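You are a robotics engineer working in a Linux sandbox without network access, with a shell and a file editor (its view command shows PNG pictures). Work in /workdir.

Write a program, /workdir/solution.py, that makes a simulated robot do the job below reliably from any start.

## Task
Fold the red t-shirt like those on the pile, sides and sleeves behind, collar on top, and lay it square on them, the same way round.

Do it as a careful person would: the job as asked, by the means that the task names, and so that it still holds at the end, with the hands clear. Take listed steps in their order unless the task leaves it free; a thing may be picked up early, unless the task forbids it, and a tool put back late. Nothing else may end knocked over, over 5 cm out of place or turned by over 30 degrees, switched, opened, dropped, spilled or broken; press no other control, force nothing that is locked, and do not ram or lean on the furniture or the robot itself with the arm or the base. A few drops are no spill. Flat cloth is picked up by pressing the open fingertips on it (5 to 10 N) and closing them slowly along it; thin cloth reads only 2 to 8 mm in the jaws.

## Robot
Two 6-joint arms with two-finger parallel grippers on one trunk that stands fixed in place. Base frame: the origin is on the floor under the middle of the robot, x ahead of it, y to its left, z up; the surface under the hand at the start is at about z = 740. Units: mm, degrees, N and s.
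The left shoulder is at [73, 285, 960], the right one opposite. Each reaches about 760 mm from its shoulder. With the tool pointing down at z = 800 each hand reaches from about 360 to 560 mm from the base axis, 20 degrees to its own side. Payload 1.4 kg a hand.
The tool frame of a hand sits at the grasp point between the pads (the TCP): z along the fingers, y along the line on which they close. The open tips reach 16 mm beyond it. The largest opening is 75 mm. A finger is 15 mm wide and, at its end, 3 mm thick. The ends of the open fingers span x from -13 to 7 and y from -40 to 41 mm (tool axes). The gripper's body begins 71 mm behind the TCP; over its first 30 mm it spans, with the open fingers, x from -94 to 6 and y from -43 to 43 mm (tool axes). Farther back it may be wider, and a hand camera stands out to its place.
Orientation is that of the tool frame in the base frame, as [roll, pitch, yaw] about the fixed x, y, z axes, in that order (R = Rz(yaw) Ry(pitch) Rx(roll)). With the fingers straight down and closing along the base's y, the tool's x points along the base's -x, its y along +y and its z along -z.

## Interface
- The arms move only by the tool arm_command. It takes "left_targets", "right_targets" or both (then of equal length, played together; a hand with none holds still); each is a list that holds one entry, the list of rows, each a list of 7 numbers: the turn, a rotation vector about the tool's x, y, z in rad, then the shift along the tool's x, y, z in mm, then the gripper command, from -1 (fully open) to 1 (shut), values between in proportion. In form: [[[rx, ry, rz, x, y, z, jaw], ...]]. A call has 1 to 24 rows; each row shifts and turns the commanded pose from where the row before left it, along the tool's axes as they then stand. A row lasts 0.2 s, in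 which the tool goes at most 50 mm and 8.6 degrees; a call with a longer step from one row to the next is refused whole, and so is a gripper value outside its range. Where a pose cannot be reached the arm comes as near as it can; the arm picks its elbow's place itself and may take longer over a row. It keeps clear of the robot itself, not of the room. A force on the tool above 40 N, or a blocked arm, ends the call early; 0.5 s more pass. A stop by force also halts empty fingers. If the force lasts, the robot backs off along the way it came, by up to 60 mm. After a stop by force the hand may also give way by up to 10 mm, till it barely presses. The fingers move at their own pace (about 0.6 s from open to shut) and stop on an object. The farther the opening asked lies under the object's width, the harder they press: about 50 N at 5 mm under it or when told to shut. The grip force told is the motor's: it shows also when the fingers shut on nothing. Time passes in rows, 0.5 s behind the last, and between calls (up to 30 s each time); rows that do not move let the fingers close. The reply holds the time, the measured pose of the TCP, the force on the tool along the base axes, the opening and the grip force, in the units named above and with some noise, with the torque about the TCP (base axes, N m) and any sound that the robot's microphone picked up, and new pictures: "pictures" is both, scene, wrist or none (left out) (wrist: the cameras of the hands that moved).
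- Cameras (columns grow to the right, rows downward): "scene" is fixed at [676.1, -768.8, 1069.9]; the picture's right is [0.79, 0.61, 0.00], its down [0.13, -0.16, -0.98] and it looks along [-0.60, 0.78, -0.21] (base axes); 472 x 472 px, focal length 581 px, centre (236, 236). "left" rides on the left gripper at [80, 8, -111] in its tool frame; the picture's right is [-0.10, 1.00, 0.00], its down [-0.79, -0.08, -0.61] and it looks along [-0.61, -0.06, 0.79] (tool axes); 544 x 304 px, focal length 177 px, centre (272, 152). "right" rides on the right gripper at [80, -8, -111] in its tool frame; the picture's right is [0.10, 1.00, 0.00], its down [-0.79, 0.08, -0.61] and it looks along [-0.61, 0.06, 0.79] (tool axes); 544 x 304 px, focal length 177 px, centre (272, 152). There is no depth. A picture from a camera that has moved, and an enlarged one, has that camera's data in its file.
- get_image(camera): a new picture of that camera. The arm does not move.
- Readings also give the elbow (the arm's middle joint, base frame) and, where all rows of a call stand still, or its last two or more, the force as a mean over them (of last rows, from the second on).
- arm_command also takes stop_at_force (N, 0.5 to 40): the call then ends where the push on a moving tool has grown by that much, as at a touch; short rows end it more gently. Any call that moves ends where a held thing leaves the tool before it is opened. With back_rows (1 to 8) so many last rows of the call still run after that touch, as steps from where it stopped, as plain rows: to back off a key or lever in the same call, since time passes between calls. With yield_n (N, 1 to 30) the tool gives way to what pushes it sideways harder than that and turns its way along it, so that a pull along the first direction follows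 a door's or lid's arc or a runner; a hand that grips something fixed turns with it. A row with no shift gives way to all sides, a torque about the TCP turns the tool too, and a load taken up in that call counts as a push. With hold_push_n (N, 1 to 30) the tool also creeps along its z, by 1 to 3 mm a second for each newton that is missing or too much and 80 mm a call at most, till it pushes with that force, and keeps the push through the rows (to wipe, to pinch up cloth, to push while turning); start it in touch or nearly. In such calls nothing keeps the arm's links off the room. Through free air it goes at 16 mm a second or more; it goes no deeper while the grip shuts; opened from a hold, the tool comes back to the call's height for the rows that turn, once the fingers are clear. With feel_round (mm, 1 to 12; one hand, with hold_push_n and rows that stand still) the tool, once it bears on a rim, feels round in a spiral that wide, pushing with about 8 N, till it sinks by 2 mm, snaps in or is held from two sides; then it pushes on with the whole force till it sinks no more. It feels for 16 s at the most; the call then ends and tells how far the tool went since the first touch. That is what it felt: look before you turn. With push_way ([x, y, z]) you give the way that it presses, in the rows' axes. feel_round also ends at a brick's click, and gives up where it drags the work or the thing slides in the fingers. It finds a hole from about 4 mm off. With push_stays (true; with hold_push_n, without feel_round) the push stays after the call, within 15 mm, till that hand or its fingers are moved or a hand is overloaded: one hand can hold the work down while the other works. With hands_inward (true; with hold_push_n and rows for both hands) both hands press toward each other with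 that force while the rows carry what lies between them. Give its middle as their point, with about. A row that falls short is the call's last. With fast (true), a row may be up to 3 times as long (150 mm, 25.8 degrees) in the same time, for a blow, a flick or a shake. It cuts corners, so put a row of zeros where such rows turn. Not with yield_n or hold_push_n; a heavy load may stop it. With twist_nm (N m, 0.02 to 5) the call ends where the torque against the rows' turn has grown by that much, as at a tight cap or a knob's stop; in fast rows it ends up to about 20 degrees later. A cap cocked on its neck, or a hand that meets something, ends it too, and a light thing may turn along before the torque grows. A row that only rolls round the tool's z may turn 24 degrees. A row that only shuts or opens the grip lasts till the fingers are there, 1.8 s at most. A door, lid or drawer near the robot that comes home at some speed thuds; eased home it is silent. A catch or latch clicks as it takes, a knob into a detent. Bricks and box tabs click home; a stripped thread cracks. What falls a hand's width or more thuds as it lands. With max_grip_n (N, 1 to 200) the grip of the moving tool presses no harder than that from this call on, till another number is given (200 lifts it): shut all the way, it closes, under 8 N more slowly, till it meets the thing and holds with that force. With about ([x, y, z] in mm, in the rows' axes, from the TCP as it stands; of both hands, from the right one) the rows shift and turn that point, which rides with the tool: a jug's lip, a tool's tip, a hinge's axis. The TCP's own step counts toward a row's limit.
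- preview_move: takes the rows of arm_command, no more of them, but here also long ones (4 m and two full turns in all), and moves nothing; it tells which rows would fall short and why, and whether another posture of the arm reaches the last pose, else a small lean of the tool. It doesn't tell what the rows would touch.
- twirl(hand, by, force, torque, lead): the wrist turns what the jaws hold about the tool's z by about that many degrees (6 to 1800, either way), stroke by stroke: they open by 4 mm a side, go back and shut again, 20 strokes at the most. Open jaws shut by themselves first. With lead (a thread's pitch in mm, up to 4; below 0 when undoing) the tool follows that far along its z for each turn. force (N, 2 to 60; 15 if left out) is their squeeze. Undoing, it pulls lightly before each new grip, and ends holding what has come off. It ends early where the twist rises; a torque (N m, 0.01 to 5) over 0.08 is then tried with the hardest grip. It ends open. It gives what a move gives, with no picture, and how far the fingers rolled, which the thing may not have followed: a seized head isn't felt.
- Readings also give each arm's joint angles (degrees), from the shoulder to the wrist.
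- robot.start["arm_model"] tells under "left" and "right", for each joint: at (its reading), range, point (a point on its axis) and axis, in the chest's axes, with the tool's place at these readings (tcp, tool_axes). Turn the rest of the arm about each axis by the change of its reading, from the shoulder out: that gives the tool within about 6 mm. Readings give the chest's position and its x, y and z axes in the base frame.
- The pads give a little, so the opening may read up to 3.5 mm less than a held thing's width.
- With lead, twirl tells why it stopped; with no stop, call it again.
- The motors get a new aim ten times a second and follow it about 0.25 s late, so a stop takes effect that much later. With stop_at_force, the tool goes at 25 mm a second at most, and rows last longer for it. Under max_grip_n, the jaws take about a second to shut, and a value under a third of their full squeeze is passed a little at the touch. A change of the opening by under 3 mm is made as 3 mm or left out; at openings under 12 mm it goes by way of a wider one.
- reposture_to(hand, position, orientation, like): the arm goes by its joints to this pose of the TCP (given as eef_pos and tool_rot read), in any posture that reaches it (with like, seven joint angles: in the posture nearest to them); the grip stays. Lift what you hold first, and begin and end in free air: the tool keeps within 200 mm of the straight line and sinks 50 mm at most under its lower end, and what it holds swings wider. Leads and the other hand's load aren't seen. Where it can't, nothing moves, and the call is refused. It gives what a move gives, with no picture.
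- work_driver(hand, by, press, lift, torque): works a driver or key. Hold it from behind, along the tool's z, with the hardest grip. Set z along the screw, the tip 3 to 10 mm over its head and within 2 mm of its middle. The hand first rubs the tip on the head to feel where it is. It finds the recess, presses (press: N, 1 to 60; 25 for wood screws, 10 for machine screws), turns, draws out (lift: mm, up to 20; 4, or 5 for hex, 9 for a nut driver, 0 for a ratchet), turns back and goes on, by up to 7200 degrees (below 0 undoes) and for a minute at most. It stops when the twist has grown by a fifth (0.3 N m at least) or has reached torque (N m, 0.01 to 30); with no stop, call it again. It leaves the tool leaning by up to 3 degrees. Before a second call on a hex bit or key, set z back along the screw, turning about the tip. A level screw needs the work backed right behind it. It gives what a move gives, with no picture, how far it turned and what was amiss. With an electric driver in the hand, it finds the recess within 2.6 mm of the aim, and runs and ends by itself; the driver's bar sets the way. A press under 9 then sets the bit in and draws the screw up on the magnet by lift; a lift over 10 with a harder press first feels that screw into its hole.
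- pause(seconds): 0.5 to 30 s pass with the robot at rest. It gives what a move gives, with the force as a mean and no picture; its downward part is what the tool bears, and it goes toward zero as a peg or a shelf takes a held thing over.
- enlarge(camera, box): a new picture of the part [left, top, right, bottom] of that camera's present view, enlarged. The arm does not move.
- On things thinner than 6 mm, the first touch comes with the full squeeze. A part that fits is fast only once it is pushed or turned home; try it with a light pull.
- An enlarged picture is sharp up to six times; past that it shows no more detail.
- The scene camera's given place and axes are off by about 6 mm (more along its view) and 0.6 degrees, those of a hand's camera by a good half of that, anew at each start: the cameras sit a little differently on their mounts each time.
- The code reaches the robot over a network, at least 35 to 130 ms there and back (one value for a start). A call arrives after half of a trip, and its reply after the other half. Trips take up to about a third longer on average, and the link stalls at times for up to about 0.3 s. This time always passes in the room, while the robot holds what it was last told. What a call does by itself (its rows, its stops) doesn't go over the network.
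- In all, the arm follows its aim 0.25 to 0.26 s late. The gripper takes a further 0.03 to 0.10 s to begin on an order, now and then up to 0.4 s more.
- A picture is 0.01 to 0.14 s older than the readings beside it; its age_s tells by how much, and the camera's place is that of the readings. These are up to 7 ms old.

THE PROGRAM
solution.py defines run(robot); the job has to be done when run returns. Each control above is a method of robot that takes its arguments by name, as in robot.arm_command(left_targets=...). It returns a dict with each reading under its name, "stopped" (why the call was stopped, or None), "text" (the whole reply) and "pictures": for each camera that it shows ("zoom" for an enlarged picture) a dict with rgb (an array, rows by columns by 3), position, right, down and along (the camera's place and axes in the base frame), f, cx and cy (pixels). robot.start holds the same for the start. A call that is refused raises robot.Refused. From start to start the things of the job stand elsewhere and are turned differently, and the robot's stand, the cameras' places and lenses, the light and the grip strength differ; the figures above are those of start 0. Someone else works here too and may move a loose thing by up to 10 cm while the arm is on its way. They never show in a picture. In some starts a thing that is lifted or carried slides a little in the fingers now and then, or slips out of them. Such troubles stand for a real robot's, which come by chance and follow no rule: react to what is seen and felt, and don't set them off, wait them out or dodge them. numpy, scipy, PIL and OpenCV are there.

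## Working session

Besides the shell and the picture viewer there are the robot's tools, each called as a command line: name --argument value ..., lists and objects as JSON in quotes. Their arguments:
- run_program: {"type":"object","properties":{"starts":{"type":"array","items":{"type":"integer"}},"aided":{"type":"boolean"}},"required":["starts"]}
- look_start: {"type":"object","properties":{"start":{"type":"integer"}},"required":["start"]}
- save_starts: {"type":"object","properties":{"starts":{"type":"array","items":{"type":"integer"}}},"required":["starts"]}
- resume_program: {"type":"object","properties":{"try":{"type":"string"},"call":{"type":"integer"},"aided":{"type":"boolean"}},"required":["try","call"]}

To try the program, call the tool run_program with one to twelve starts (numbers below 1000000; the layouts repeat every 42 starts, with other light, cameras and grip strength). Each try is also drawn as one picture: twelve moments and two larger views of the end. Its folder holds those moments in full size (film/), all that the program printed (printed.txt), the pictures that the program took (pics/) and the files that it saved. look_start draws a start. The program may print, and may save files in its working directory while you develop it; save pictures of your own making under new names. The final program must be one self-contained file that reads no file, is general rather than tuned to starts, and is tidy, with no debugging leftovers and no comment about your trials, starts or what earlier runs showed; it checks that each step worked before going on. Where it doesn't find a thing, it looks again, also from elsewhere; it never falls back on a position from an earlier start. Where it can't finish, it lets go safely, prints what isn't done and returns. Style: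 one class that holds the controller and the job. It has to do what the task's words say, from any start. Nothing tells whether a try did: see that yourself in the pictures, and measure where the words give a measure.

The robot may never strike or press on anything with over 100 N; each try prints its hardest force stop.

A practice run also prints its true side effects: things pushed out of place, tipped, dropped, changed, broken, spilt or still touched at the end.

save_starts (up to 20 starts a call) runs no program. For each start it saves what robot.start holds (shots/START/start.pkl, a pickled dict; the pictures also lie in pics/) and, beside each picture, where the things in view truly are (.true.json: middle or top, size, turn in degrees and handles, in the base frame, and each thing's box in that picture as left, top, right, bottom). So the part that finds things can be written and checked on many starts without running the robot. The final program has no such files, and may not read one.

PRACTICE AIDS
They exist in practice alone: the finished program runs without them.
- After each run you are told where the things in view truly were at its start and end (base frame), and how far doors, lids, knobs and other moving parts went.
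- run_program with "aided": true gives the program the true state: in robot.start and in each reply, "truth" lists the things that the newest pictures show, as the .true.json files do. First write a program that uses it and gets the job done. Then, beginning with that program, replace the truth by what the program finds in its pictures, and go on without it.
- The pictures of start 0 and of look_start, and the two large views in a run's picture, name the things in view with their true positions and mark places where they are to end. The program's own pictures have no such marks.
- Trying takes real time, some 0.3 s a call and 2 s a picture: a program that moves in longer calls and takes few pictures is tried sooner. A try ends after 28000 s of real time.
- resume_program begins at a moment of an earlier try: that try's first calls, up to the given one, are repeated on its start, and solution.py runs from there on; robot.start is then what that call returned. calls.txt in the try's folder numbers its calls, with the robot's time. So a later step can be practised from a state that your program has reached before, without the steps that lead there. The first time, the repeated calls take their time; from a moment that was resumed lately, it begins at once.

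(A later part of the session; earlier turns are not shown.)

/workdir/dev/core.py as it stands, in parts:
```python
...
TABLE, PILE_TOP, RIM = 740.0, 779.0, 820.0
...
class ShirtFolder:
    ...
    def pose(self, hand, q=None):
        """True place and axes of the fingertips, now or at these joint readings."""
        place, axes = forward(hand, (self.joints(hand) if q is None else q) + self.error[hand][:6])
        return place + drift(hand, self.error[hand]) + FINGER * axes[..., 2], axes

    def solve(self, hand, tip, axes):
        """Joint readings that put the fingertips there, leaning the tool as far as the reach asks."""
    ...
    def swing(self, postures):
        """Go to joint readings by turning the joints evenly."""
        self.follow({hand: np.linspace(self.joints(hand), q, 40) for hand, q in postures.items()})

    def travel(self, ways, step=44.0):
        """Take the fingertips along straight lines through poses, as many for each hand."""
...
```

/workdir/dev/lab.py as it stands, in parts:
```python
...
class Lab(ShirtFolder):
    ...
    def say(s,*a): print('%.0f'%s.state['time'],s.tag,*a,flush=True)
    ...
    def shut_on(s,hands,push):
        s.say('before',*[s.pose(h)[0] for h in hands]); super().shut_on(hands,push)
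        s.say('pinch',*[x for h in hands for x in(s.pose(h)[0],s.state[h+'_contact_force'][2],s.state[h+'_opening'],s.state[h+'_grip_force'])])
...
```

```bash
cd /workdir; cat dev/core.py
```

```text
"""Fold the red t-shirt from the basket and lay it on the pile of folded ones."""
from collections import namedtuple

import cv2
import numpy as np
from scipy.ndimage import map_coordinates
from scipy.optimize import least_squares, minimize
from scipy.signal import find_peaks
from scipy.spatial.transform import Rotation, Slerp

UP = np.array([0.0, 0.0, 1.0])
SIDE = {"left": 1.0, "right": -1.0}

# The arm: links (mm), the bend built into the forearm and the joints' ranges (degrees).
UPPER_ARM, FOREARM, WRIST, HAND, BEND = 264.0, 252.3, 74.0, np.array([44.0, 0.0, 166.4]), 13.76
LOW = np.array([-148.0, -88, 2, -88, 2, -118])
HIGH = np.array([173.0, 118, 175, 88, 178, 118])
FINGER = 16.0
WIDEST = 75.0
REST = np.array([-15.0, 0, 105, 70, 90, 0])
# Postures that show the table in front of the robot from many sides.
SURVEY = {
    "left": [[-21, -6, 123, 79, 43, 99], [45, 22, 55, 74, 84, 107], [34, -3, 89, 51, 66, 86],
             [36, 6, 125, 2, 59, -91], [25, 39, 61, 72, 92, -32], [77, 11, 114, 76, 134, -100]],
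    "right": [[-39, -3, 138, 67, 45, 101], [-30, -5, 136, 27, 41, 108], [20, 11, 123, 11, 53, 105],
              [44, 37, 49, 71, 85, 99], [55, 34, 73, 79, 131, -2], [20, -23, 149, 10, 50, -102]],
}
# Spread of an arm's errors: joint zeros, camera shift, camera turn, shift of the whole arm.
ERROR_SPREAD = np.repeat([0.6, 2.5, 3.5, 0.35, 4.0], 3)

# The table and what stands on it. Charts of it have 1 mm pixels, columns along x, rows along y.
TABLE, PILE_TOP, RIM = 740.0, 779.0, 820.0
CHART_ORIGIN, CHART_SIZE = np.array([100.0, -1060.0]), (700, 1340)
BASKET_HALF = np.array([148.0, 113.0])

Place = namedtuple("Place", "middle angle")
ASIDE = Place(np.array([325.0, -840.0, RIM]), -65.0)
HANG = np.array([465.0, -200.0, 1380.0])
View = namedtuple("View", "rgb eye axes focal centre free")


class Setback(Exception):
    """A step did not work out."""


def vec(*values):
    return np.array(values, float)


def unit(v):
    return np.asarray(v, float) / max(np.linalg.norm(v), 1e-9)


def turn(axis, degrees):
    return Rotation.from_rotvec(unit(axis) * np.radians(degrees)).as_matrix()


def heading(degrees):
    a = np.radians(degrees)
    return np.stack([np.cos(a), np.sin(a), 0 * a], -1)


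def angle_of(v):
    return np.degrees(np.arctan2(v[1], v[0]))


def level(point, z):
    return vec(point[0], point[1], z)


def tool(yaw, lean):
    """Tool axes with the fingers down, leaning toward the heading yaw and closing across it."""
    return turn(UP, yaw) @ turn([0, 1, 0], 180 - lean)


def foot(hand):
    return vec(60, 300 * SIDE[hand], 960)


def bearing(hand, point):
    return angle_of(point - foot(hand))


def forward(hand, q):
    """Place and axes of the tool for one set of joint angles or for an array of sets."""
    q, s = np.asarray(q, float), -SIDE[hand]
    out, pitch = heading(s * q[..., 0]), q[..., 1:4].sum(-1)
    place = foot(hand) + 20 * out
    for length, slope in ((UPPER_ARM, q[..., 1]), (FOREARM, q[..., 1] + q[..., 2] - BEND), (WRIST, pitch)):
        slope = np.radians(slope)[..., None]
        place = place + length * (out * np.sin(slope) + UP * np.cos(slope))
    arm = Rotation.from_euler("ZY", np.stack([s * q[..., 0], pitch], -1), degrees=True)
    wrist = Rotation.from_euler("XZ", np.stack([s * (q[..., 4] - 90), s * q[..., 5]], -1), degrees=True)
    axes = (arm * wrist).as_matrix()
    return place + axes @ HAND, axes


def inverse(hand, place, axes):
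    """Joint angles for a tool pose; out of reach, the arm is stretched toward it."""
    s, w = -SIDE[hand], place - axes @ HAND - foot(hand)
    yaw = angle_of(w)
    out = heading(yaw)
    pitch = (np.degrees(np.arctan2(axes[:, 2] @ out, axes[2, 2])) + 60) % 360 - 60
    m = tool(yaw, 180 - pitch).T @ axes
    u, v = w @ out - 20 - WRIST * np.sin(np.radians(pitch)), w[2] - WRIST * np.cos(np.radians(pitch))
    elbow = np.arccos(np.clip((u * u + v * v - UPPER_ARM ** 2 - FOREARM ** 2) / (2 * UPPER_ARM * FOREARM), -1, 1))
    lift = np.degrees(np.arctan2(u, v) - np.arctan2(FOREARM * np.sin(elbow), UPPER_ARM + FOREARM * np.cos(elbow)))
    elbow = np.degrees(elbow) + BEND
    return vec(s * yaw, lift, elbow, pitch - lift - elbow, 90 + s * np.degrees(np.arctan2(-m[1, 2], m[2, 2])),
               s * np.degrees(np.arctan2(-m[0, 1], m[0, 0])))


def slack(q):
    """Degrees left to the nearest joint limit or to a stretched elbow."""
    return min((q - LOW).min(), (HIGH - q).min(), q[2] - BEND - 12)


def drift(hand, error):
    """Shift of an arm with these errors; its readings agree with the room in front of its foot."""
    q = vec(20, 15, 115, 50, 90, 20)
    return error[12:] + forward(hand, q)[0] - forward(hand, q + error[:6])[0]


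def corrected(view, hand, q, error):
    """The view with the camera where it truly is on an arm with these errors."""
    (p0, a0), (p1, a1) = forward(hand, q), forward(hand, q + error[:6])
    mount = Rotation.from_rotvec(np.radians(error[9:12])).as_matrix()
    return view._replace(eye=p1 + drift(hand, error) + a1 @ (a0.T @ (view.eye - p0) + error[6:9]),
                         axes=view.axes @ a0 @ mount.T @ a1.T)


def project(view, points):
    d = (points - view.eye) @ view.axes.T
    return view.centre + view.focal * d[..., :2] / np.maximum(d[..., 2:], 1e-3)


def rays(view, pixels):
    d = (np.asarray(pixels, float) - view.centre) / view.focal
    return np.concatenate([d, np.ones_like(d[..., :1])], -1) @ view.axes


def finger_clearance(u, v, opening=0.0):
    """How far a direction (in pixels from a hand camera's centre) lies clear of the gripper."""
    return np.minimum(70 - v, np.maximum(-34 - v, 0.85 * (abs(u) - 0.65 * (v + 34 + opening))))


def chart(view, z):
    """The picture spread out on the level z, and where it shows that level."""
    x, y = np.meshgrid(*(o + np.arange(n, dtype=np.float32) for o, n in zip(CHART_ORIGIN, CHART_SIZE)))
    uv = project(view, np.stack([x, y, np.full_like(x, z)], -1)).astype(np.float32) - 0.5
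    uv = np.clip(uv, -9, 9999)
    return cv2.remap(view.rgb, uv, None, cv2.INTER_LINEAR), cv2.remap(view.free, uv, None, cv2.INTER_NEAREST) > 0


def is_red(rgb):
    r, g, b = np.moveaxis(rgb.astype(np.float32), -1, 0)
    return (r - g > 0.27 * (r + g + 20)) & (r > 1.3 * b) & (g < 1.25 * b + 8)


def outlines(mask, least):
    """Outlines of the patches of a mask that cover at least so many pixels, the largest first."""
    found = cv2.findContours(mask.astype(np.uint8), cv2.RETR_EXTERNAL, cv2.CHAIN_APPROX_NONE)[0]
    return sorted((c[:, 0] for c in found if cv2.contourArea(c) >= least), key=cv2.contourArea, reverse=True)


def filled(outline, shape):
    return cv2.drawContours(np.zeros(shape[:2], np.uint8), [outline], 0, 1, -1) > 0


def middle_of(mask):
    return np.argwhere(mask).mean(0)[::-1] + CHART_ORIGIN


def whiteness(rgb, patch):
    """How much lighter than the cloth each pixel inside a red patch is."""
    green = rgb[..., 1].astype(np.float32) + 1
    inside = cv2.erode(patch.astype(np.uint8), np.ones((7, 7), np.uint8))
    return np.clip(green / np.median(green[patch & is_red(rgb)]) - 1.3, 0, 1.5) * inside


def printed_patch(rgb):
    """The red patch of a chart that bears the most print, and that print."""
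    patches = [filled(o, rgb.shape) for o in outlines(is_red(rgb), 15000)]
    prints = [whiteness(rgb, patch) for patch in patches]
    best = max(zip(patches, prints), key=lambda pair: (pair[1] > 0.5).sum(), default=None)
    return best if best and (best[1] > 0.5).sum() > 2000 else None


def match_print(pattern, white):
    """The affine map that lays the pattern on the print in a chart, or None."""
    warp = np.float32(np.c_[np.eye(2), middle_of(white > 0.5) - CHART_ORIGIN - (len(pattern) - 1) / 2])
    try:
        for blur in (4, 2):
            score, warp = cv2.findTransformECC(cv2.GaussianBlur(pattern, (0, 0), blur),
                                               cv2.GaussianBlur(white, (0, 0), blur), warp, cv2.MOTION_AFFINE)
    except cv2.error:
        return None
    return warp if score > 0.88 else None


def fit_rim(views, near):
    """Place of the basket whose rim, a thin light line, is best seen around a point, or None."""
    total, count = 0.0, 1e-3
    for view in views:
        rgb, seen = chart(view, RIM)
        light = cv2.GaussianBlur(rgb.min(2).astype(np.float32), (0, 0), 1.2)
        light = np.log(np.maximum(light, 0.5 * np.percentile(light[seen], 80)))
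        ridge = cv2.morphologyEx(light, cv2.MORPH_TOPHAT, np.ones((13, 13), np.uint8))
        total, count = total + np.minimum(ridge, 0.15) * (seen & ~is_red(rgb)), count + seen
    ridge = np.float32(total / count)
    along = np.linspace(-0.85, 0.85, 12)
    rim = np.concatenate([np.c_[along, s + 0 * along][:, ::k] for s in (-1, 1) for k in (-1, 1)]) * BASKET_HALF

    def support(image, poses):
        u, v = heading(poses[:, 2:])[..., :2], heading(poses[:, 2:] + 90)[..., :2]
        points = poses[:, None, :2] + rim[:, :1] * u + rim[:, 1:] * v - CHART_ORIGIN
        values = map_coordinates(image, [points[..., 1], points[..., 0]], order=1)
        return np.sqrt(values.reshape(len(poses), 4, -1).mean(2) + 1e-3).mean(1) ** 2

    steps = np.arange(-120, 121, 5.0)
    poses = np.stack(np.meshgrid(near.middle[0] + steps, near.middle[1] + steps, near.angle + np.arange(-45, 46, 3)), -1).reshape(-1, 3)
    best = poses[np.argmax(support(cv2.GaussianBlur(ridge, (0, 0), 3), poses))]
    fit = minimize(lambda x: -support(ridge, x[None])[0], best, method="Nelder-Mead",
                   options={"initial_simplex": best + np.r_[np.zeros((1, 3)), np.diag([3, 3, 1.5])]})
    return Place(level(fit.x, RIM), fit.x[2]) if -fit.fun > 0.05 else None


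def low_tip(view, axis, across):
    """Ray to the leftmost of the lowest tips of cloth that hangs along the plumb line through axis."""
    found = outlines(is_red(view.rgb) & (view.free > 0), 300)
    if not found:
        return None
    normal, ray = np.cross(across, UP), rays(view, found[0] + 0.5)
    points = view.eye + ray * ((axis - view.eye) @ normal / (ray @ normal))[:, None]
    first = np.argmax(points[:, 2])
    points, ray = np.roll(points, -first, 0), np.roll(ray, -first, 0)
    tips = [i for i in find_peaks(-points[:, 2], prominence=12)[0] if points[i, 2] < points[:, 2].min() + 60]
    return unit(ray[max(tips, key=lambda i: points[i] @ across)]) if tips else None


def crossing(eyes, directions):
    """The point nearest to all rays, and the most by which one misses it."""
    across = [np.eye(3) - np.outer(d, d) for d in directions]
    point = np.linalg.lstsq(sum(across), sum(a @ e for a, e in zip(across, eyes)), rcond=None)[0]
    return point, max(np.linalg.norm(a @ (point - e)) for a, e in zip(across, eyes))


def area(middle, half_x, half_y, z):
    return np.array([vec(middle[0] + i * half_x, middle[1] + j * half_y, z) for i in (-1, 0, 1) for j in (-1, 0, 1)])


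class ShirtFolder:
    """Drives both arms in the room's true frame and does the job with them."""

    def __init__(self, robot):
        self.robot = robot
        self.state = dict(robot.start)
        self.error = {hand: np.zeros(15) for hand in SIDE}
        self.jaw = {hand: min(self.state[hand + "_opening"], WIDEST) for hand in SIDE}
        self.mount = {}
        for hand in SIDE:
            picture, (place, axes) = robot.start["pictures"][hand], self.read_pose(hand)
            self.mount[hand] = (axes.T @ (picture["position"] - place),
                                np.array([picture[k] for k in ("right", "down", "along")]) @ axes)

    # ---- Moving ----

    def call(self, name, **arguments):
        reply = getattr(self.robot, name)(**arguments)
        self.state.update(reply)
        return reply

    def read_pose(self, hand):
        axes = Rotation.from_euler("xyz", self.state[hand + "_tool_rot"], degrees=True).as_matrix()
        return vec(*self.state[hand + "_eef_pos"]), axes

    def joints(self, hand):
        return inverse(hand, *self.read_pose(hand))

    def pose(self, hand, q=None):
        """True place and axes of the fingertips, now or at these joint readings."""
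        place, axes = forward(hand, (self.joints(hand) if q is None else q) + self.error[hand][:6])
        return place + drift(hand, self.error[hand]) + FINGER * axes[..., 2], axes

    def solve(self, hand, tip, axes):
        """Joint readings that put the fingertips there, leaning the tool as far as the reach asks."""
        tip, hinge = tip - drift(hand, self.error[hand]), heading(bearing(hand, tip) - 90)
        tried = []
        for lean in sorted(range(-60, 91), key=abs):
            leant = turn(hinge, lean) @ axes
            tried.append(inverse(hand, tip - FINGER * leant[:, 2], leant) - self.error[hand][:6])
            if slack(tried[-1]) >= 3:
                return tried[-1]
        raise Setback(f"the {hand} hand cannot reach {tip.round()}")

    def send(self, rows, **options):
        for i in range(0, max(map(len, rows.values())), 24):
            reply = self.call("arm_command", **{h + "_targets": [r[i:i + 24]] for h, r in rows.items()}, **options)
            if reply["stopped"]:
                raise Setback(reply["stopped"].split(";")[0])

    def follow(self, tracks, step=44.0):
        """Go through finely spaced joint readings, the hands in time with each other."""
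        poses = {hand: forward(hand, track) for hand, track in tracks.items()}
        poses = {hand: (p, Rotation.from_matrix(a)) for hand, (p, a) in poses.items()}
        cost = np.max([np.maximum(np.linalg.norm(np.diff(p, axis=0), axis=1) / step,
                                  np.degrees((r[:-1].inv() * r[1:]).magnitude()) / 8) for p, r in poses.values()], 0)
        clock = np.r_[0, np.cumsum(cost + 1e-6)]
        ticks = np.linspace(0, clock[-1], int(np.ceil(clock[-1])) + 1)
        rows = {}
        for hand, (p, r) in poses.items():
            p, r = np.array([np.interp(ticks, clock, c) for c in p.T]).T, Slerp(clock, r)(ticks)
            rows[hand] = np.c_[(r[:-1].inv() * r[1:]).as_rotvec(), r[:-1].inv().apply(np.diff(p, axis=0)),
                               np.full(len(ticks) - 1, 1 - 2 * self.jaw[hand] / WIDEST)].tolist()
        self.send(rows)

    def swing(self, postures):
        """Go to joint readings by turning the joints evenly."""
        self.follow({hand: np.linspace(self.joints(hand), q, 40) for hand, q in postures.items()})

    def travel(self, ways, step=44.0):
        """Take the fingertips along straight lines through poses, as many for each hand."""
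        tracks = {}
        for hand, way in ways.items():
            tracks[hand] = [self.joints(hand)]
            for (p0, a0), (p1, a1) in zip([self.pose(hand)] + way, way):
                spin = Rotation.from_matrix(a0.T @ a1).as_rotvec()
                for t in np.linspace(0, 1, 13)[1:]:
                    axes = a0 @ Rotation.from_rotvec(t * spin).as_matrix()
                    tracks[hand].append(self.solve(hand, p0 + t * (p1 - p0), axes))
        self.follow(tracks, step)

    def settle(self, goals, within=3.5):
        """Take up what the soft joints have left short of these poses."""
        for _ in range(2):
            short = {h: [g] for h, g in goals.items() if np.linalg.norm(self.pose(h)[0] - g[0]) > within}
            if short:
                self.travel(short)

    def jaws(self, openings, rows=1, **options):
        """Bring the jaws to these openings over so many rows while the tools stand still."""
        steps = {hand: np.linspace(self.jaw[hand], opening, rows + 1)[1:] for hand, opening in openings.items()}
        self.jaw.update(openings)
        self.send({h: [[0.0] * 6 + [1 - 2 * float(o) / WIDEST] for o in s] for h, s in steps.items()}, **options)

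    def holds(self, hand):
        return self.jaw[hand] == 0 and self.state[hand + "_opening"] > 0.8

    # ---- Seeing ----

    def snap(self, hand, points=None):
        """A view from a hand's camera, enlarged to the points if any are given."""
        picture = self.call("get_image", camera=hand)["pictures"][hand]
        view = self.as_view(hand, picture)
        if points is not None:
            uv = project(view, points)
            box = np.r_[np.maximum(uv.min(0) - 12, 0), np.minimum(uv.max(0) + 12, view.rgb.shape[1::-1])]
            view = self.as_view(hand, self.call("enlarge", camera=hand, box=[int(b) for b in box])["pictures"]["zoom"])
        return view

    def as_view(self, hand, picture):
        view = View(picture["rgb"], vec(*picture["position"]), np.array([picture[k] for k in ("right", "down", "along")]),
                    picture["f"], vec(picture["cx"], picture["cy"]), None)
        pixels = np.stack(np.meshgrid(*map(np.arange, view.rgb.shape[1::-1])), -1)
        d = rays(view, pixels) @ self.read_pose(hand)[1] @ self.mount[hand][1].T
        free = finger_clearance(*np.moveaxis(177 * d[..., :2] / d[..., 2:], -1, 0), self.jaw[hand]) > 0
        return corrected(view._replace(free=free.astype(np.uint8)), hand, self.joints(hand), self.error[hand])

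    def viewpoint(self, hand, points, lowest=930.0):
        """Joint readings from which the camera sees level points large, squarely and clear of the fingers."""
        offset, camera = self.mount[hand]
        low, high = np.maximum(LOW + 6, [-95, -35, 35, -90, 35, -120]), np.minimum(HIGH - 6, [75, 120, 180, 90, 145, 120])

        def merit(q):
            tip, axes = self.pose(hand, q)
            eye = tip + axes @ (offset - FINGER * UP)
            d = points - eye[:, None]
            seen = d @ axes @ camera.T
            u, v = np.moveaxis(177 * seen[..., :2] / np.maximum(seen[..., 2:], 1), -1, 0)
            margin = np.minimum(np.minimum(250 - abs(u), v + 150), finger_clearance(u, v)).min(1)
            distance = np.linalg.norm(d, axis=2)
            facing = np.maximum(-d[..., 2] / distance, 1e-6)
            return ((np.log(facing / distance ** 2) + 2 * facing).mean(1) + 0.1 * np.minimum(margin - 6, 0)
                    - 0.05 * np.maximum(lowest - np.minimum(tip[:, 2], eye[:, 2] - 20), 0)
                    - 0.05 * np.maximum(160 - np.minimum(tip[:, 0], eye[:, 0]), 0) - 0.002 * abs(q - REST).max(1))

        random = np.random.default_rng(0)
        q = random.uniform(low, high, (4000, 6))
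        for spread in (15, 10, 6, 4, 2, 1):
            q = q[np.argsort(-merit(q))[:30]]
            q = np.clip(np.r_[q, np.repeat(q, 30, 0) + random.normal(0, spread, (900, 6))], low, high)
        return q[np.argmax(merit(q))]

    def look(self, hand, points):
        self.jaw[hand] = 0.0
        self.swing({hand: self.viewpoint(hand, points)})
        return self.snap(hand, points)

    def rest(self, *hands):
        self.swing({hand: REST for hand in hands})

    def calibrate(self):
        """Find both arms' errors from the print on the pile as it shows from many postures."""
        self.error = {hand: np.zeros(15) for hand in SIDE}
        self.jaw = {hand: 0.0 for hand in SIDE}
        self.rest(*SIDE)
        shots = []
        for hand in SIDE:
            for posture in SURVEY[hand]:
                self.swing({hand: posture})
                view = self.snap(hand)
                found = printed_patch(chart(view, PILE_TOP)[0])
                if found:
                    shots.append((hand, self.joints(hand), view, found[1]))
            self.rest(hand)
        return self.fit_errors(shots)

    def fit_errors(self, shots):
        marks = 40.0 * np.array([(0, 0), (1, 0), (-1, 0), (0, 1), (0, -1)])
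        seen = []
        for *_, white in sorted(shots, key=lambda shot: -shot[2].axes[2, 2] ** 2)[:4]:
            pattern = cv2.getRectSubPix(white, (161, 161), tuple(middle_of(white > 0.5) - CHART_ORIGIN))
            warps = [(shot, match_print(pattern, shot[3])) for shot in shots]
            seen = max(seen, [(hand, q, view, np.c_[marks + 80, np.ones(5)] @ warp.T + CHART_ORIGIN)
                              for (hand, q, view, _), warp in warps if warp is not None], key=len)
            if len(seen) == len(shots):
                break
        if min(sum(shot[0] == hand for shot in seen) for hand in SIDE) < 4:
            return None

        def misfit(x):
            points = x[30:33] + np.c_[marks @ (np.eye(2) + x[33:].reshape(2, 2)), np.zeros(5)]
            error = dict(zip(SIDE, x[:30].reshape(2, 15)))
            pixels = [project(corrected(view, hand, q, error[hand]), points)
                      - project(view, np.c_[spots, np.full(5, PILE_TOP)]) for hand, q, view, spots in seen]
            return np.r_[np.ravel(pixels) / 0.7, x[:30] / np.tile(ERROR_SPREAD, 2), (x[32] - PILE_TOP) / 3]

        fit = least_squares(misfit, np.r_[np.zeros(30), seen[0][3][0], PILE_TOP, np.zeros(4)], x_scale="jac")
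        self.fit = fit
        if np.std(fit.fun[:-31]) > 1.5:
            return None
        self.error = dict(zip(SIDE, fit.x[:30].reshape(2, 15)))
        return fit.x[30:33]

    # ---- The pile and the basket ----

    def find_pile(self, near):
        """Place of the pile's top; its angle points to the collar."""
        for half in (150, 230):
            found = printed_patch(chart(self.look("left", area(near, half, half, PILE_TOP)), PILE_TOP)[0])
            if found:
                middle, size, angle = cv2.minAreaRect(outlines(found[0], 0)[0])
                if abs(min(size) - 190) < 25 and abs(max(size) - 235) < 25:
                    return Place(level(middle + CHART_ORIGIN, PILE_TOP), (angle + 45) % 90 - 45)
                near = middle_of(found[0])
        raise Setback("the pile is not to be seen")

    def find_basket(self, near):
        views = []
        for shift in (0, -90, 90):
            views.append(self.look("right", area(near.middle + vec(0, shift, 0), 150, 130, RIM - 30)))
            views[-1] = self.snap("right")
            basket = fit_rim(views, near)
            if basket:
                return basket
        raise Setback("the basket is not to be seen")

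    def slide_basket(self, basket, goal):
        """Take the basket by its left wall and slide it round the right arm's foot to the goal."""
        def grip_at(place):
            return level(place.middle + BASKET_HALF[1] * heading(place.angle + 90), RIM - 28), tool(place.angle, 30)

        base = level(foot("right"), RIM)
        ends = np.array([(np.linalg.norm(p.middle - base), bearing("right", p.middle), p.angle) for p in (basket, goal)])
        way = [grip_at(Place(base + r * heading(a), angle)) for r, a, angle in np.linspace(*ends, 7)[1:]]
        tip, axes = grip_at(basket)
        self.jaw["right"] = 44.0
        self.swing({"right": self.solve("right", tip + 120 * UP, axes)})
        self.travel({"right": [(tip + 45 * UP, axes)]})
        self.settle({"right": (tip + 45 * UP, axes)})
        self.travel({"right": [(tip, axes)]}, 25)
        self.jaws({"right": 0.0})
        if self.holds("right"):
            self.travel({"right": way})
        self.jaws({"right": 30.0})
        tip, axes = self.pose("right")
        self.travel({"right": [(tip + 50 * UP, axes), (tip - 50 * axes[:, 2] + 100 * UP, axes)]})

    # ---- Handling cloth ----

    def pinch(self, spots, opening=36.0, push=7.0, hover=70.0):
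        """Press the open fingertips on cloth at these poses and shut them; tells whether all hold some."""
        self.jaw.update({hand: opening for hand in spots})
        above = {hand: (tip + hover * UP, axes) for hand, (tip, axes) in spots.items()}
        if min(self.pose(hand)[0][2] for hand in spots) > TABLE + 130:
            self.swing({hand: self.solve(hand, *pose) for hand, pose in above.items()})
        else:
            self.travel({hand: [pose] for hand, pose in above.items()})
        near = {hand: (tip - 14 * axes[:, 2], axes) for hand, (tip, axes) in spots.items()}
        self.travel({hand: [pose] for hand, pose in near.items()})
        self.settle(near)
        self.shut_on(list(spots), push)
        return all(self.holds(hand) for hand in spots)

    def shut_on(self, hands, push):
        self.jaws({hand: 0.0 for hand in hands}, 4, hold_push_n=push)

    def upright(self, hand, tip, lean=0.0):
        """The reachable pose at tip whose tool leans nearest to so much away from the arm's foot."""
        return tip, self.pose(hand, self.solve(hand, tip, tool(bearing(hand, tip), lean)))[1]

    def hang_from_basket(self, basket):
        """Pinch the end of the heap that points to the arm and hold the shirt up by it."""
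        view = self.look("right", area(basket.middle - 50 * heading(basket.angle), 90, 90, TABLE + 10))
        along = heading(basket.angle)
        heaps = [o + CHART_ORIGIN for o in outlines(is_red(chart(view, TABLE + 8)[0]), 4000)]
        heaps = [o for o in heaps if np.linalg.norm(o.mean(0) - basket.middle[:2]) < 200]
        if not heaps:
            raise Setback("no shirt shows in the basket")
        end = level(heaps[0][np.argmin(heaps[0] @ along[:2])], TABLE + 6)
        spot = self.check_point(end, 2) + 17 * along - 8 * heading(basket.angle + 90)
        axes = self.pose("right", self.solve("right", spot + 10 * UP, tool(basket.angle, 0)))[1]
        return self.pinch({"right": (spot, axes)}, 45.0, hover=130)

    def check_point(self, point, corner):
        return point

    def hold_up(self):
        tip, axes = self.pose("right")
        top = level(tip + 0.2 * (HANG - tip), 1230)
        self.travel({"right": [(tip + 150 * UP, axes), self.upright("right", top, 65), (HANG, tool(15, 90))]})

    def watch_post(self):
        toward = bearing("left", HANG)
        self.jaw["left"] = WIDEST
        self.swing({"left": self.solve("left", level(HANG, 1030) - 175 * heading(toward), tool(toward, 65))})

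    def catch_low_tip(self):
        """Take a low tip of the hanging shirt with the left hand."""
        axis = self.pose("right")[0]
        across = heading(bearing("left", axis) + 90)
        first = self.snap("left")
        ray = low_tip(first, axis, across)
        if ray is None:
            return False
        tip = first.eye + ray * ((axis - first.eye) @ np.cross(across, UP)) / (ray @ np.cross(across, UP))
        axes = tool(bearing("left", tip), 90)
        self.travel({"left": [(tip - 115 * axes[:, 2], axes)]})
        second = self.snap("left")
        other = low_tip(second, axis, across)
        if other is not None:
            point, miss = crossing([first.eye, second.eye], [ray, other])
            if miss < 10 and np.linalg.norm(point - tip) < 110:
                tip = point
        tip = self.check_point(tip, 3)
        axes = tool(bearing("left", tip), 90)
        self.jaw["left"] = 60.0
        self.travel({"left": [(tip - 30 * axes[:, 2] - 20 * UP, axes), (tip + 18 * axes[:, 2] + 14 * UP, axes)]})
        self.jaws({"left": 0.0})
        return self.holds("left")

    def carry(self, stations, step=44.0):
        """Move both hands, side by side, through stations: (middle, heading, span, lean)."""
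        self.travel({hand: [self.upright(hand, middle + SIDE[hand] * span / 2 * heading(angle + 90), lean)
                            for middle, angle, span, lean in stations] for hand in SIDE}, step)

    def let_go(self, shifts, opening=32.0):
        """Open the jaws and draw them up and away from the cloth."""
        self.jaws({hand: opening for hand in shifts})
        poses = {hand: self.pose(hand) for hand in shifts}
        self.travel({hand: [(tip + shifts[hand] + 12 * UP, axes), (tip + 1.5 * shifts[hand] + 75 * UP, axes)]
                     for hand, (tip, axes) in poses.items()}, 25)
```

```bash
cd /workdir; cat dev/lab.py; cat solution.py; cat dev/dry.py; cat /tmp/f.py
```

```text
"""logging, pictures and truth around the core class"""
import os,pickle,time,contextlib,traceback
from core import *
np.set_printoptions(precision=1,suppress=True,linewidth=220)
class Lab(ShirtFolder):
    def __init__(s,robot):
        super().__init__(robot); s.n=0; s.np=0; s.tag='cal'; s.t0=time.time(); s.trace=open('trace.txt','w'); s.off=np.zeros(3); s.things={}
        s.no=int(os.getcwd().split('start')[-1].split('_')[0]); s.dry=os.getcwd().startswith('/tmp'); s.note_truth()
    def note_truth(s):
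        for t in s.state.get('truth',[]):
            k={'red t-shirt':'shirt','shirt basket':'basket'}.get(t['name'],'pile' if t['centre'][2]>760 else 'low'); s.things[k]=t
    def call(s,name,**a):
        r=super().call(name,**a); s.n+=1; s.note_truth(); st=s.state; T=s.things.get('shirt',{})
        print(s.n,name[:3],s.tag,'%.1f %.0f'%(st['time'],time.time()-s.t0),*[x for h in SIDE for x in(h[0].upper(),s.pose(h)[0].round().astype(int).tolist(),st[h+'_contact_force'],st[h+'_opening'],st[h+'_grip_force'])],'|',T.get('own_corners'),T.get('neck'),T.get('lies_open'),r.get('stopped') or '',file=s.trace,flush=True)
        if r.get('stopped'): print('  stopped',s.tag,r['stopped'][:110])
        return r
    def snap(s,hand,points=None):
        v=super().snap(hand,points); s.np+=1
        if not s.dry:
            n=f'{s.np:02d}_{s.tag}'; cv2.imwrite(n+'.png',v.rgb[...,::-1])
            pickle.dump(dict(view=v._asdict(),things=dict(s.things),off=s.off,hand=hand,pose={h:s.pose(h) for h in SIDE},q=s.joints(hand),error=s.error,jaw=dict(s.jaw)),open(n+'.pkl','wb'))
        return v
    def say(s,*a): print('%.0f'%s.state['time'],s.tag,*a,flush=True)
    def corners(s): T=s.things['shirt']; return np.array(T['own_corners']+[T['neck']])+s.off
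    def align(s,mark):
        P=s.things['pile']; s.off=level(mark-(np.array(P['centre'])-52*heading(P['yaw']+90)),0); s.say('off',s.off,'rms %.2f'%s.fit.fun[:-31].std(),len(s.fit.fun[:-31])//10,s.error['left'][:9],s.error['right'][:9])
    def check_point(s,p,i):
        if 'shirt' not in s.things: return p
        c=s.corners()[i]; s.say('corner',i,'error',p-c)
        return p if np.linalg.norm(p-c)<28 else c
    def shut_on(s,hands,push):
        s.say('before',*[s.pose(h)[0] for h in hands]); super().shut_on(hands,push)
        s.say('pinch',*[x for h in hands for x in(s.pose(h)[0],s.state[h+'_contact_force'][2],s.state[h+'_opening'],s.state[h+'_grip_force'])])
def quiet(cls):
    def run(robot):
        with open('log.txt','w',buffering=1) as o, contextlib.redirect_stdout(o):
            try: cls(robot).job()
            except Exception: traceback.print_exc(file=o)
    return run
import sys; sys.path.insert(0,'/workdir/dev')
from lab import *
class Exp(Lab):
    def top(s,tag):
        s.tag=tag; s.look('right',area((415,s.yc),205,215,TABLE)); T=s.things['shirt']; s.say('open',T['lies_open'],s.corners().round().astype(int).tolist())
    def reach_x(s,y,z):
        x=700
        while True:
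            try: s.upright('left',vec(x,y,z),80); return x
            except Setback: x-=5
    def lay(s,span,hang,x0,x1,y0):
        ang=np.degrees(np.arctan2(y0-s.yc,x0-x1)); P=lambda f,z: vec(x0+f*(x1-x0),y0+f*(s.yc-y0),TABLE+z)
        s.say('lay',x0,x1,y0,ang)
        s.carry([(P(0,hang+90),ang,span,80),(P(0,hang-10),ang,span,70),(P(.47,hang*.45),ang,span,45),(P(.87,38),ang,span,20),(P(1,20),ang,span,15)])
    def fold(s,g,m,R0,R1,op,tag):
        s.tag=tag; g=level(g,TABLE+3); m=level(m,TABLE+3); R0=s.pose('right',s.solve('right',g+10*UP,R0))[1]
        ok=s.pinch({'right':(g,R0)},op,hover=60); d=np.linalg.norm(m-g)/2
        Rs=Slerp([0,1],Rotation.from_matrix([R0,R1@R0]))
        ws=[(g+(m-g)*(1-np.cos(np.pi*t))/2+UP*(d*0.75*np.sin(np.pi*t)+14*t),Rs(t).as_matrix()) for t in (.25,.5,.75,1)]
        s.travel({'right':ws},35); s.say('placed',s.pose('right')[0]-m); s.snap('left'); s.let_go({'right':8*unit(m-g)},28); s.snap('left')
    def job(s):
        k=s.no%12
        mark=s.calibrate(); s.align(mark)
        s.tag='pile'; pile=s.find_pile(mark+vec(50,0,0)); P=s.things['pile']; s.say(pile.middle-P['centre']-s.off,pile.angle-P['yaw']-90); s.rest('left')
        s.tag='basket'; home=s.find_basket(Place(vec(420,-310,RIM),0)); B=s.things['basket']; s.say(home.middle-B['centre']-s.off,(home.angle-B['yaw']+90)%180-90)
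        s.slide_basket(home,ASIDE)
        s.tag='aside'; basket=s.find_basket(ASIDE); B=s.things['basket']; s.say(B['centre'],B['yaw'],basket.middle-B['centre']-s.off,(basket.angle-B['yaw']+90)%180-90)
        s.tag='heap'; s.watch_post()
        for i in range(2):
            if s.hang_from_basket(basket): break
            s.let_go({'right':vec(0,0,40)})
        s.hold_up(); s.tag='hang'
        for i in range(2):
            if s.catch_low_tip(): break
            s.watch_post()
        else: return
        span=np.linalg.norm(s.pose('left')[0]-s.pose('right')[0])+8; s.say('span',span,s.state['left_opening'])
        s.yc=yc=max(pile.middle[1]-335,-385); far=k>=8; s.tag='lay1'
        s.carry([(vec(450,yc+60,1220),0,span,80)])
        if far: s.lay(span,290,min(s.reach_x(yc+25+span/2,1120),645),340,yc+25)
        else: s.lay(span,290,560,262,yc+10)
        s.let_go({h:vec(0,8*SIDE[h],0) for h in SIDE},40)
        watch=s.viewpoint('left',area((400,yc),190,170,TABLE),1000); watch=s.solve('left',vec(400,0,1000),tool(-70,20))
        s.jaw['left']=0; s.swing({'left':watch}); s.top('flop')
        C=s.corners(); v=unit(level(C[3]-C[2],0)); u=np.cross(v,UP)
        t=[100,100,100,100,168,168,168,135,100,100,168,168][k]; push=[7,7,2,2,7,7,7,7,3,3,7,7][k]; op=24 if push<7 else 34
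        inset=np.interp(t,[56,137,222],[0,33,110])+8
        G={h:level(C[4]+SIDE[h]*t*v+(6-inset)*u,TABLE+(6 if t<150 else 3)) for h in SIDE}; s.tag='shoulder'
        if far:
            line=C[4]@u-128
            for h in SIDE:
                g=G[h]; m=g-2*(g@u-line)*u-15*u; m[0]=max(m[0],212)
                s.fold(g,m,tool(angle_of(u)+(90 if h=='left' else -90),0),np.eye(3),op,'unflop')
        else:
            spots={'left':s.upright('left',G['left']+10*UP),'right':(G['right'],tool(angle_of(u)-80,0))}; spots['left']=(G['left'],spots['left'][1])
            s.pinch(spots,op,push); span=np.linalg.norm(s.pose('left')[0]-s.pose('right')[0])+4; mid=(G['left']+G['right'])/2; hang=425-inset-10
            s.carry([(level(mid,TABLE+170),0,span,25),(vec(450,yc+30,TABLE+hang+70),0,span,70)]); s.tag='held'; s.snap('left'); s.snap('right'); s.say(s.corners().round().tolist())
            y0=yc+45; x0=min(s.reach_x(y0+span/2,TABLE+hang+90),660)-12
            s.lay(span,hang,x0,max(x0-hang-15,212),y0); s.let_go({h:vec(-8,0,0) for h in SIDE})
            s.jaw['left']=0; s.swing({'left':watch})
        s.top('flat')
        if s.things['shirt']['lies_open']<0.68: return
        C=s.corners(); hm=level((C[0]+C[1])/2,0); N=level(C[4],0); u=unit(hm-N); v=np.cross(UP,u); ua=angle_of(u); L=(hm-N)@u; s.say('length',L,'axis',ua); O=hm-415*u
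        HW=88 if k%2 else 80; roll=30 if k%4<2 else 0
        for sg,ih,isl in ((1,0,3),(-1,1,2)):
            def sleeve():
                c=s.corners()[isl]; g=c+8*u-sg*14*v; m=O+122*u+sg*(2*HW-205)*v
                s.fold(g,m,tool(ua,0),turn(u,-sg*roll),40,f'sleeve{isl}')
            def hem():
                c=s.corners()[ih]; g=c-22*u-sg*8*v; m=g+sg*(2*HW-140-sg*(g-O)@v)*v
                s.fold(g,m,tool(ua,0),turn(u,-sg*roll),34,f'hem{ih}')
            for f in ((sleeve,hem) if k%3 else (hem,sleeve)): f()
            s.top(f'side{ih}')
        N=level(s.corners()[4],0); w=HW-18
        G={h:level(N+16*u+SIDE[h]*w*v,TABLE+8) for h in SIDE}
        for h in SIDE: G[h]=G[h]+u*max(0,212-G[h][0])
        s.tag='lift'; Rr=tool(ua,0) if k%2 else tool(ua+70,22)
        s.pinch({'left':(G['left'],s.upright('left',G['left']+10*UP,25)[1]),'right':(G['right'],Rr)},36)
        span=np.linalg.norm(s.pose('left')[0]-s.pose('right')[0]); mid=(G['left']+G['right'])/2; hang=(hm-level(mid,0))@u-8; inset=(mid-N)@u+6; s.say('hang',hang,'inset',inset,'span',span)
        pu=heading(pile.angle); A=pile.angle; at=lambda a,z,lean: (pile.middle+a*pu+z*UP,A,span,lean)
        end=114-inset; flap=hang-(end+106)-20
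        s.carry([(mid+70*u+170*UP,ua,span,32),(mid+190*u+(hang+70)*UP,ua,span,60),at(-106+flap,hang+50,60)]); s.tag='over'; s.snap('left'); s.snap('right'); s.say(s.corners().round().tolist())
        s.carry([at(-106+flap,hang-5,60),at(-125,hang-flap-5,40),at(-80,hang-flap-45,35),at(end-25,45,32),at(end,22,32)],35); s.say('set',s.pose('left')[0],s.pose('right')[0])
        s.let_go({h:8*pu for h in SIDE},30); s.tag='end'; s.rest('right'); s.look('left',area(pile.middle,160,150,790)); s.say(s.things['shirt'],s.things['pile'])
run=quiet(Exp)
"""kinematic dry run of solution.Exp: checks rows, reach and clearances"""
import sys,os,json,pickle; sys.path[:0]=['/workdir/dev','/workdir']
import solution,core
from core import *
def spheres(p,R):
    L=[(0,0,0,10),(0,0,-35,25),(-15,20,-86,24),(-15,-20,-86,24),(-72,20,-86,24),(-72,-20,-86,24),(80,0,-111,22),(-44,0,-140,40)]
    L=np.array(L,float); return p+L[:,:3]@R.T,L[:,3]
class Fake:
    class Refused(Exception): pass
    def __init__(s,n):
        s.start=pickle.load(open(f'/workdir/shots/{n%42}/start.pkl','rb')); T={}
        for c in ['left','right']:
            for t in json.load(open(f'/workdir/shots/{n%42}/pics/000_{c}.true.json'))['things']: T[(t['name'],tuple(t['centre']))]=t
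        s.start['truth']=list(T.values()); s.st=dict(s.start); s.job=None
    def P(s,h): return np.array(s.st[h+'_eef_pos'],float),Rotation.from_euler('xyz',s.st[h+'_tool_rot'],degrees=True).as_matrix()
    def arm_command(s,left_targets=None,right_targets=None,**kw):
        T={h:t[0] for h,t in(('left',left_targets),('right',right_targets)) if t}; n=len(next(iter(T.values()))); assert n<=24 and all(len(t)==n for t in T.values())
        P={h:s.P(h) for h in SIDE}; bad={}
        def flag(k,v):
            if v<0: bad[k]=min(bad.get(k,0),round(v))
        pile=s.job.things['pile']
        for i in range(n):
            for h,t in T.items():
                r=np.array(t[i]); assert np.linalg.norm(r[3:6])<=50 and np.degrees(np.linalg.norm(r[:3]))<=8.6 and abs(r[6])<=1,r
                p,R=P[h]; P[h]=p,R=(p+R@r[3:6],R@Rotation.from_rotvec(r[:3]).as_matrix()); flag(h+' limit',slack(inverse(h,p,R))+.5)
                c,rad=spheres(p,R); flag(h+' table',min((c[:,2]-rad-740)[c[:,0]>180],default=1)); flag(h+' body',min((c[:,0]-rad-95)[(abs(c[:,1])<400)&(c[:,2]<960)&(c[:,2]>760)],default=1))
                d=(c-pile['centre'])@turn(UP,pile['yaw']); flag(h+' pile',(np.linalg.norm(np.maximum(np.c_[abs(d[:,:2])-[95,115],c[:,2]-782],0),axis=1)-rad).min())
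            (a,ra),(b,rb)=spheres(*P['left']),spheres(*P['right']); flag('hands',(np.linalg.norm(a[:,None]-b,axis=2)-ra[:,None]-rb).min()-8)
        if bad: print('FAKE',s.job.tag,bad)
        for h,t in T.items():
            p,R=P[h]
            if kw.get('hold_push_n'): p=p+12*R[:,2]
            s.st[h+'_eef_pos']=p.round(1).tolist(); s.st[h+'_tool_rot']=Rotation.from_matrix(R).as_euler('xyz',degrees=True).round(3).tolist(); s.st[h+'_opening']=max(4,(1-t[-1][6])*37.5)
        s.st['time']+=0.2*n+0.6; return dict(s.st,stopped=None)
    def pause(s,seconds): s.st['time']+=seconds; return dict(s.st,stopped=None)
import sys; sys.path.insert(0,'/workdir/dev')
from dry import *
class D(solution.Exp):
    def snap(s,h,points=None):
        T=s.things['shirt']; y=getattr(s,'yc',0)
        if s.tag=='flop':
            d=80*(s.no%12>=8); T['own_corners']=[[530+d,y+150,742],[530+d,y-150,742],[260+d,y-215,742],[260+d,y+215,742]]; T['neck']=[365+d,y,746]
        if s.tag=='flat': T['own_corners']=[[615,y+150,742],[615,y-150,742],[305,y-215,742],[305,y+215,742]]; T['neck']=[200,y,746]; T['lies_open']=.9
        return None
    def fit_errors(s,x): return np.array(s.things['pile']['centre'])-[52,0,0]
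    def calibrate(s):
        s.jaw={h:0. for h in SIDE}; s.rest(*SIDE)
        for h in SIDE:
            for q in SURVEY[h]: s.swing({h:q})
            s.rest(h)
        return s.fit_errors(0)
    def align(s,m): pass
    def find_pile(s,n): s.look('left',area(n,150,150,780)); P=s.things['pile']; return Place(level(P['centre'],PILE_TOP),P['yaw']+90)
    def find_basket(s,n):
        s.look('right',area(n.middle,150,130,790)); B=s.things['basket']; return ASIDE if n is ASIDE else Place(level(B['centre'],RIM),(B['yaw']+90)%180-90)
    def hang_from_basket(s,b):
        s.look("right", area(b.middle - 50 * heading(b.angle), 90, 90, TABLE + 10))
        p=level(b.middle-72*heading(b.angle)-61*heading(b.angle+90),746); return s.pinch({'right':(p,s.pose("right", s.solve("right", p + 10 * UP, tool(b.angle, 0)))[1])},45,hover=130)
    def catch_low_tip(s):
        t=vec(500,-155,975); a=tool(bearing('left',t),90); s.travel({'left':[(t-115*a[:,2],a)]}); s.travel({'left':[(t+18*a[:,2]+14*UP,a)]}); s.jaws({'left':0}); return True
import traceback
for n in map(int,sys.argv[1:]):
    os.makedirs(f'/tmp/fk/start{n}',exist_ok=True); os.chdir(f'/tmp/fk/start{n}'); f=Fake(n); j=f.job=D(f); print('=====',n,j.things['pile']['centre'])
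    try: j.job()
    except Exception: print('Error',j.tag,traceback.format_exc()[-420:])
    print('===== t',f.st['time'])
```

```bash
cd /workdir; sed -i 's/Rr=tool(ua,0) if k%2 else tool(ua+70,22)/Rr=tool(ua,0) if k%2 else tool(ua+35,8)/' solution.py
python3 - <<'E'
import re
p='/workdir/dev/lab.py'; s=open(p).read()
s=s.replace("""s.say('before',*[s.pose(h)[0] for h in hands]); super().shut_on(hands,push)""","""s.say('before',*[s.pose(h)[0] for h in hands]); was=dict(s.jaw)
        try: super().shut_on(hands,push)
        except s.robot.Refused as e:
            s.say('refused',e); s.jaw.update(was)
            for h in hands: super().shut_on([h],push)""")
open(p,'w').write(s)
E
python3 -W ignore /tmp/f.py 72 73 74 75 76 77 78 79 80 81 82 83 | grep -E -A3 "=====|FAKE|Error" | grep -E "=====|FAKE|Error|Setback"
```

```text
===== 72 [362.0, -36.0, 771.0]
FAKE lift {'right body': -33}
===== t 211.60000000000008
===== 73 [354.0, -16.0, 771.0]
===== t 209.80000000000013
===== 74 [347.0, 2.0, 771.0]
FAKE lift {'right body': -22}
===== t 211.80000000000013
===== 75 [349.0, -28.0, 771.0]
===== t 210.20000000000013
===== 76 [358.0, -9.0, 771.0]
FAKE lift {'right body': -19}
===== t 209.8000000000001
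===== 77 [364.0, -43.0, 771.0]
===== t 211.4000000000001
===== 78 [361.0, 0.0, 771.0]
FAKE lift {'right body': -33}
===== t 209.00000000000006
===== 79 [357.0, -12.0, 771.0]
===== t 208.8000000000001
===== 80 [347.0, -21.0, 771.0]
FAKE lift {'right body': -13}
===== t 224.6000000000001
===== 81 [347.0, -18.0, 771.0]
===== t 226.60000000000016
===== 82 [352.0, 2.0, 771.0]
Error unflop ~~~~~~~~^^^^^^^^^^^^^^^^^^^^^^^^^^^^^^^^^^^^^^^^^^^^^^^^
===== t 124.60000000000004
===== 83 [350.0, 4.0, 771.0]
===== t 217.00000000000017
```

```bash
cd /workdir; sed -i 's/Rr=tool(ua,0) if k%2 else tool(ua+35,8)/Rr=tool(ua,0)/' solution.py
python3 -W ignore /tmp/f.py 82 | tail -12
```

```text
119 unflop before [ 381.9 -165.   757. ]
121 unflop pinch [ 381.9 -165.   745. ] 0.9 4 0.1
122 unflop placed [ 0. -0. 14.]
Error unflop ~~~~~~~~^^^^^^^^^^^^^^^^^^^^^^^^^^^^^^^^^^^^^^^^^^^^^^^^
  File "/workdir/dev/core.py", line 330, in travel
    tracks[hand].append(self.solve(hand, p0 + t * (p1 - p0), axes))
                        ~~~~~~~~~~^^^^^^^^^^^^^^^^^^^^^^^^^^^^^^^^
  File "/workdir/dev/core.py", line 294, in solve
    raise Setback(f"the {hand} hand cannot reach {tip.round()}")
core.Setback: the right hand cannot reach [ 277. -277.  822.]

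===== t 124.60000000000004
```

```bash
cd /workdir; python3 - <<'E'
p='/workdir/dev/core.py'; s=open(p).read()
s=s.replace("""        if min(self.pose(hand)[0][2] for hand in spots) > TABLE + 130:
            self.swing({hand: self.solve(hand, *pose) for hand, pose in above.items()})
        else:
            self.travel({hand: [pose] for hand, pose in above.items()})
""","""        self.swing({hand: self.solve(hand, *pose) for hand, pose in above.items()})
""")
open(p,'w').write(s)
E
python3 -W ignore /tmp/f.py 72 73 74 75 76 77 78 79 80 81 82 83 | grep -E -A3 "=====|FAKE|Error" | grep -E "=====|FAKE|Error|Setback" | grep -v "===== t"
```

```text
===== 72 [362.0, -36.0, 771.0]
===== 73 [354.0, -16.0, 771.0]
===== 74 [347.0, 2.0, 771.0]
===== 75 [349.0, -28.0, 771.0]
===== 76 [358.0, -9.0, 771.0]
===== 77 [364.0, -43.0, 771.0]
===== 78 [361.0, 0.0, 771.0]
FAKE lift {'right body': -14}
===== 79 [357.0, -12.0, 771.0]
===== 80 [347.0, -21.0, 771.0]
===== 81 [347.0, -18.0, 771.0]
===== 82 [352.0, 2.0, 771.0]
===== 83 [350.0, 4.0, 771.0]
```

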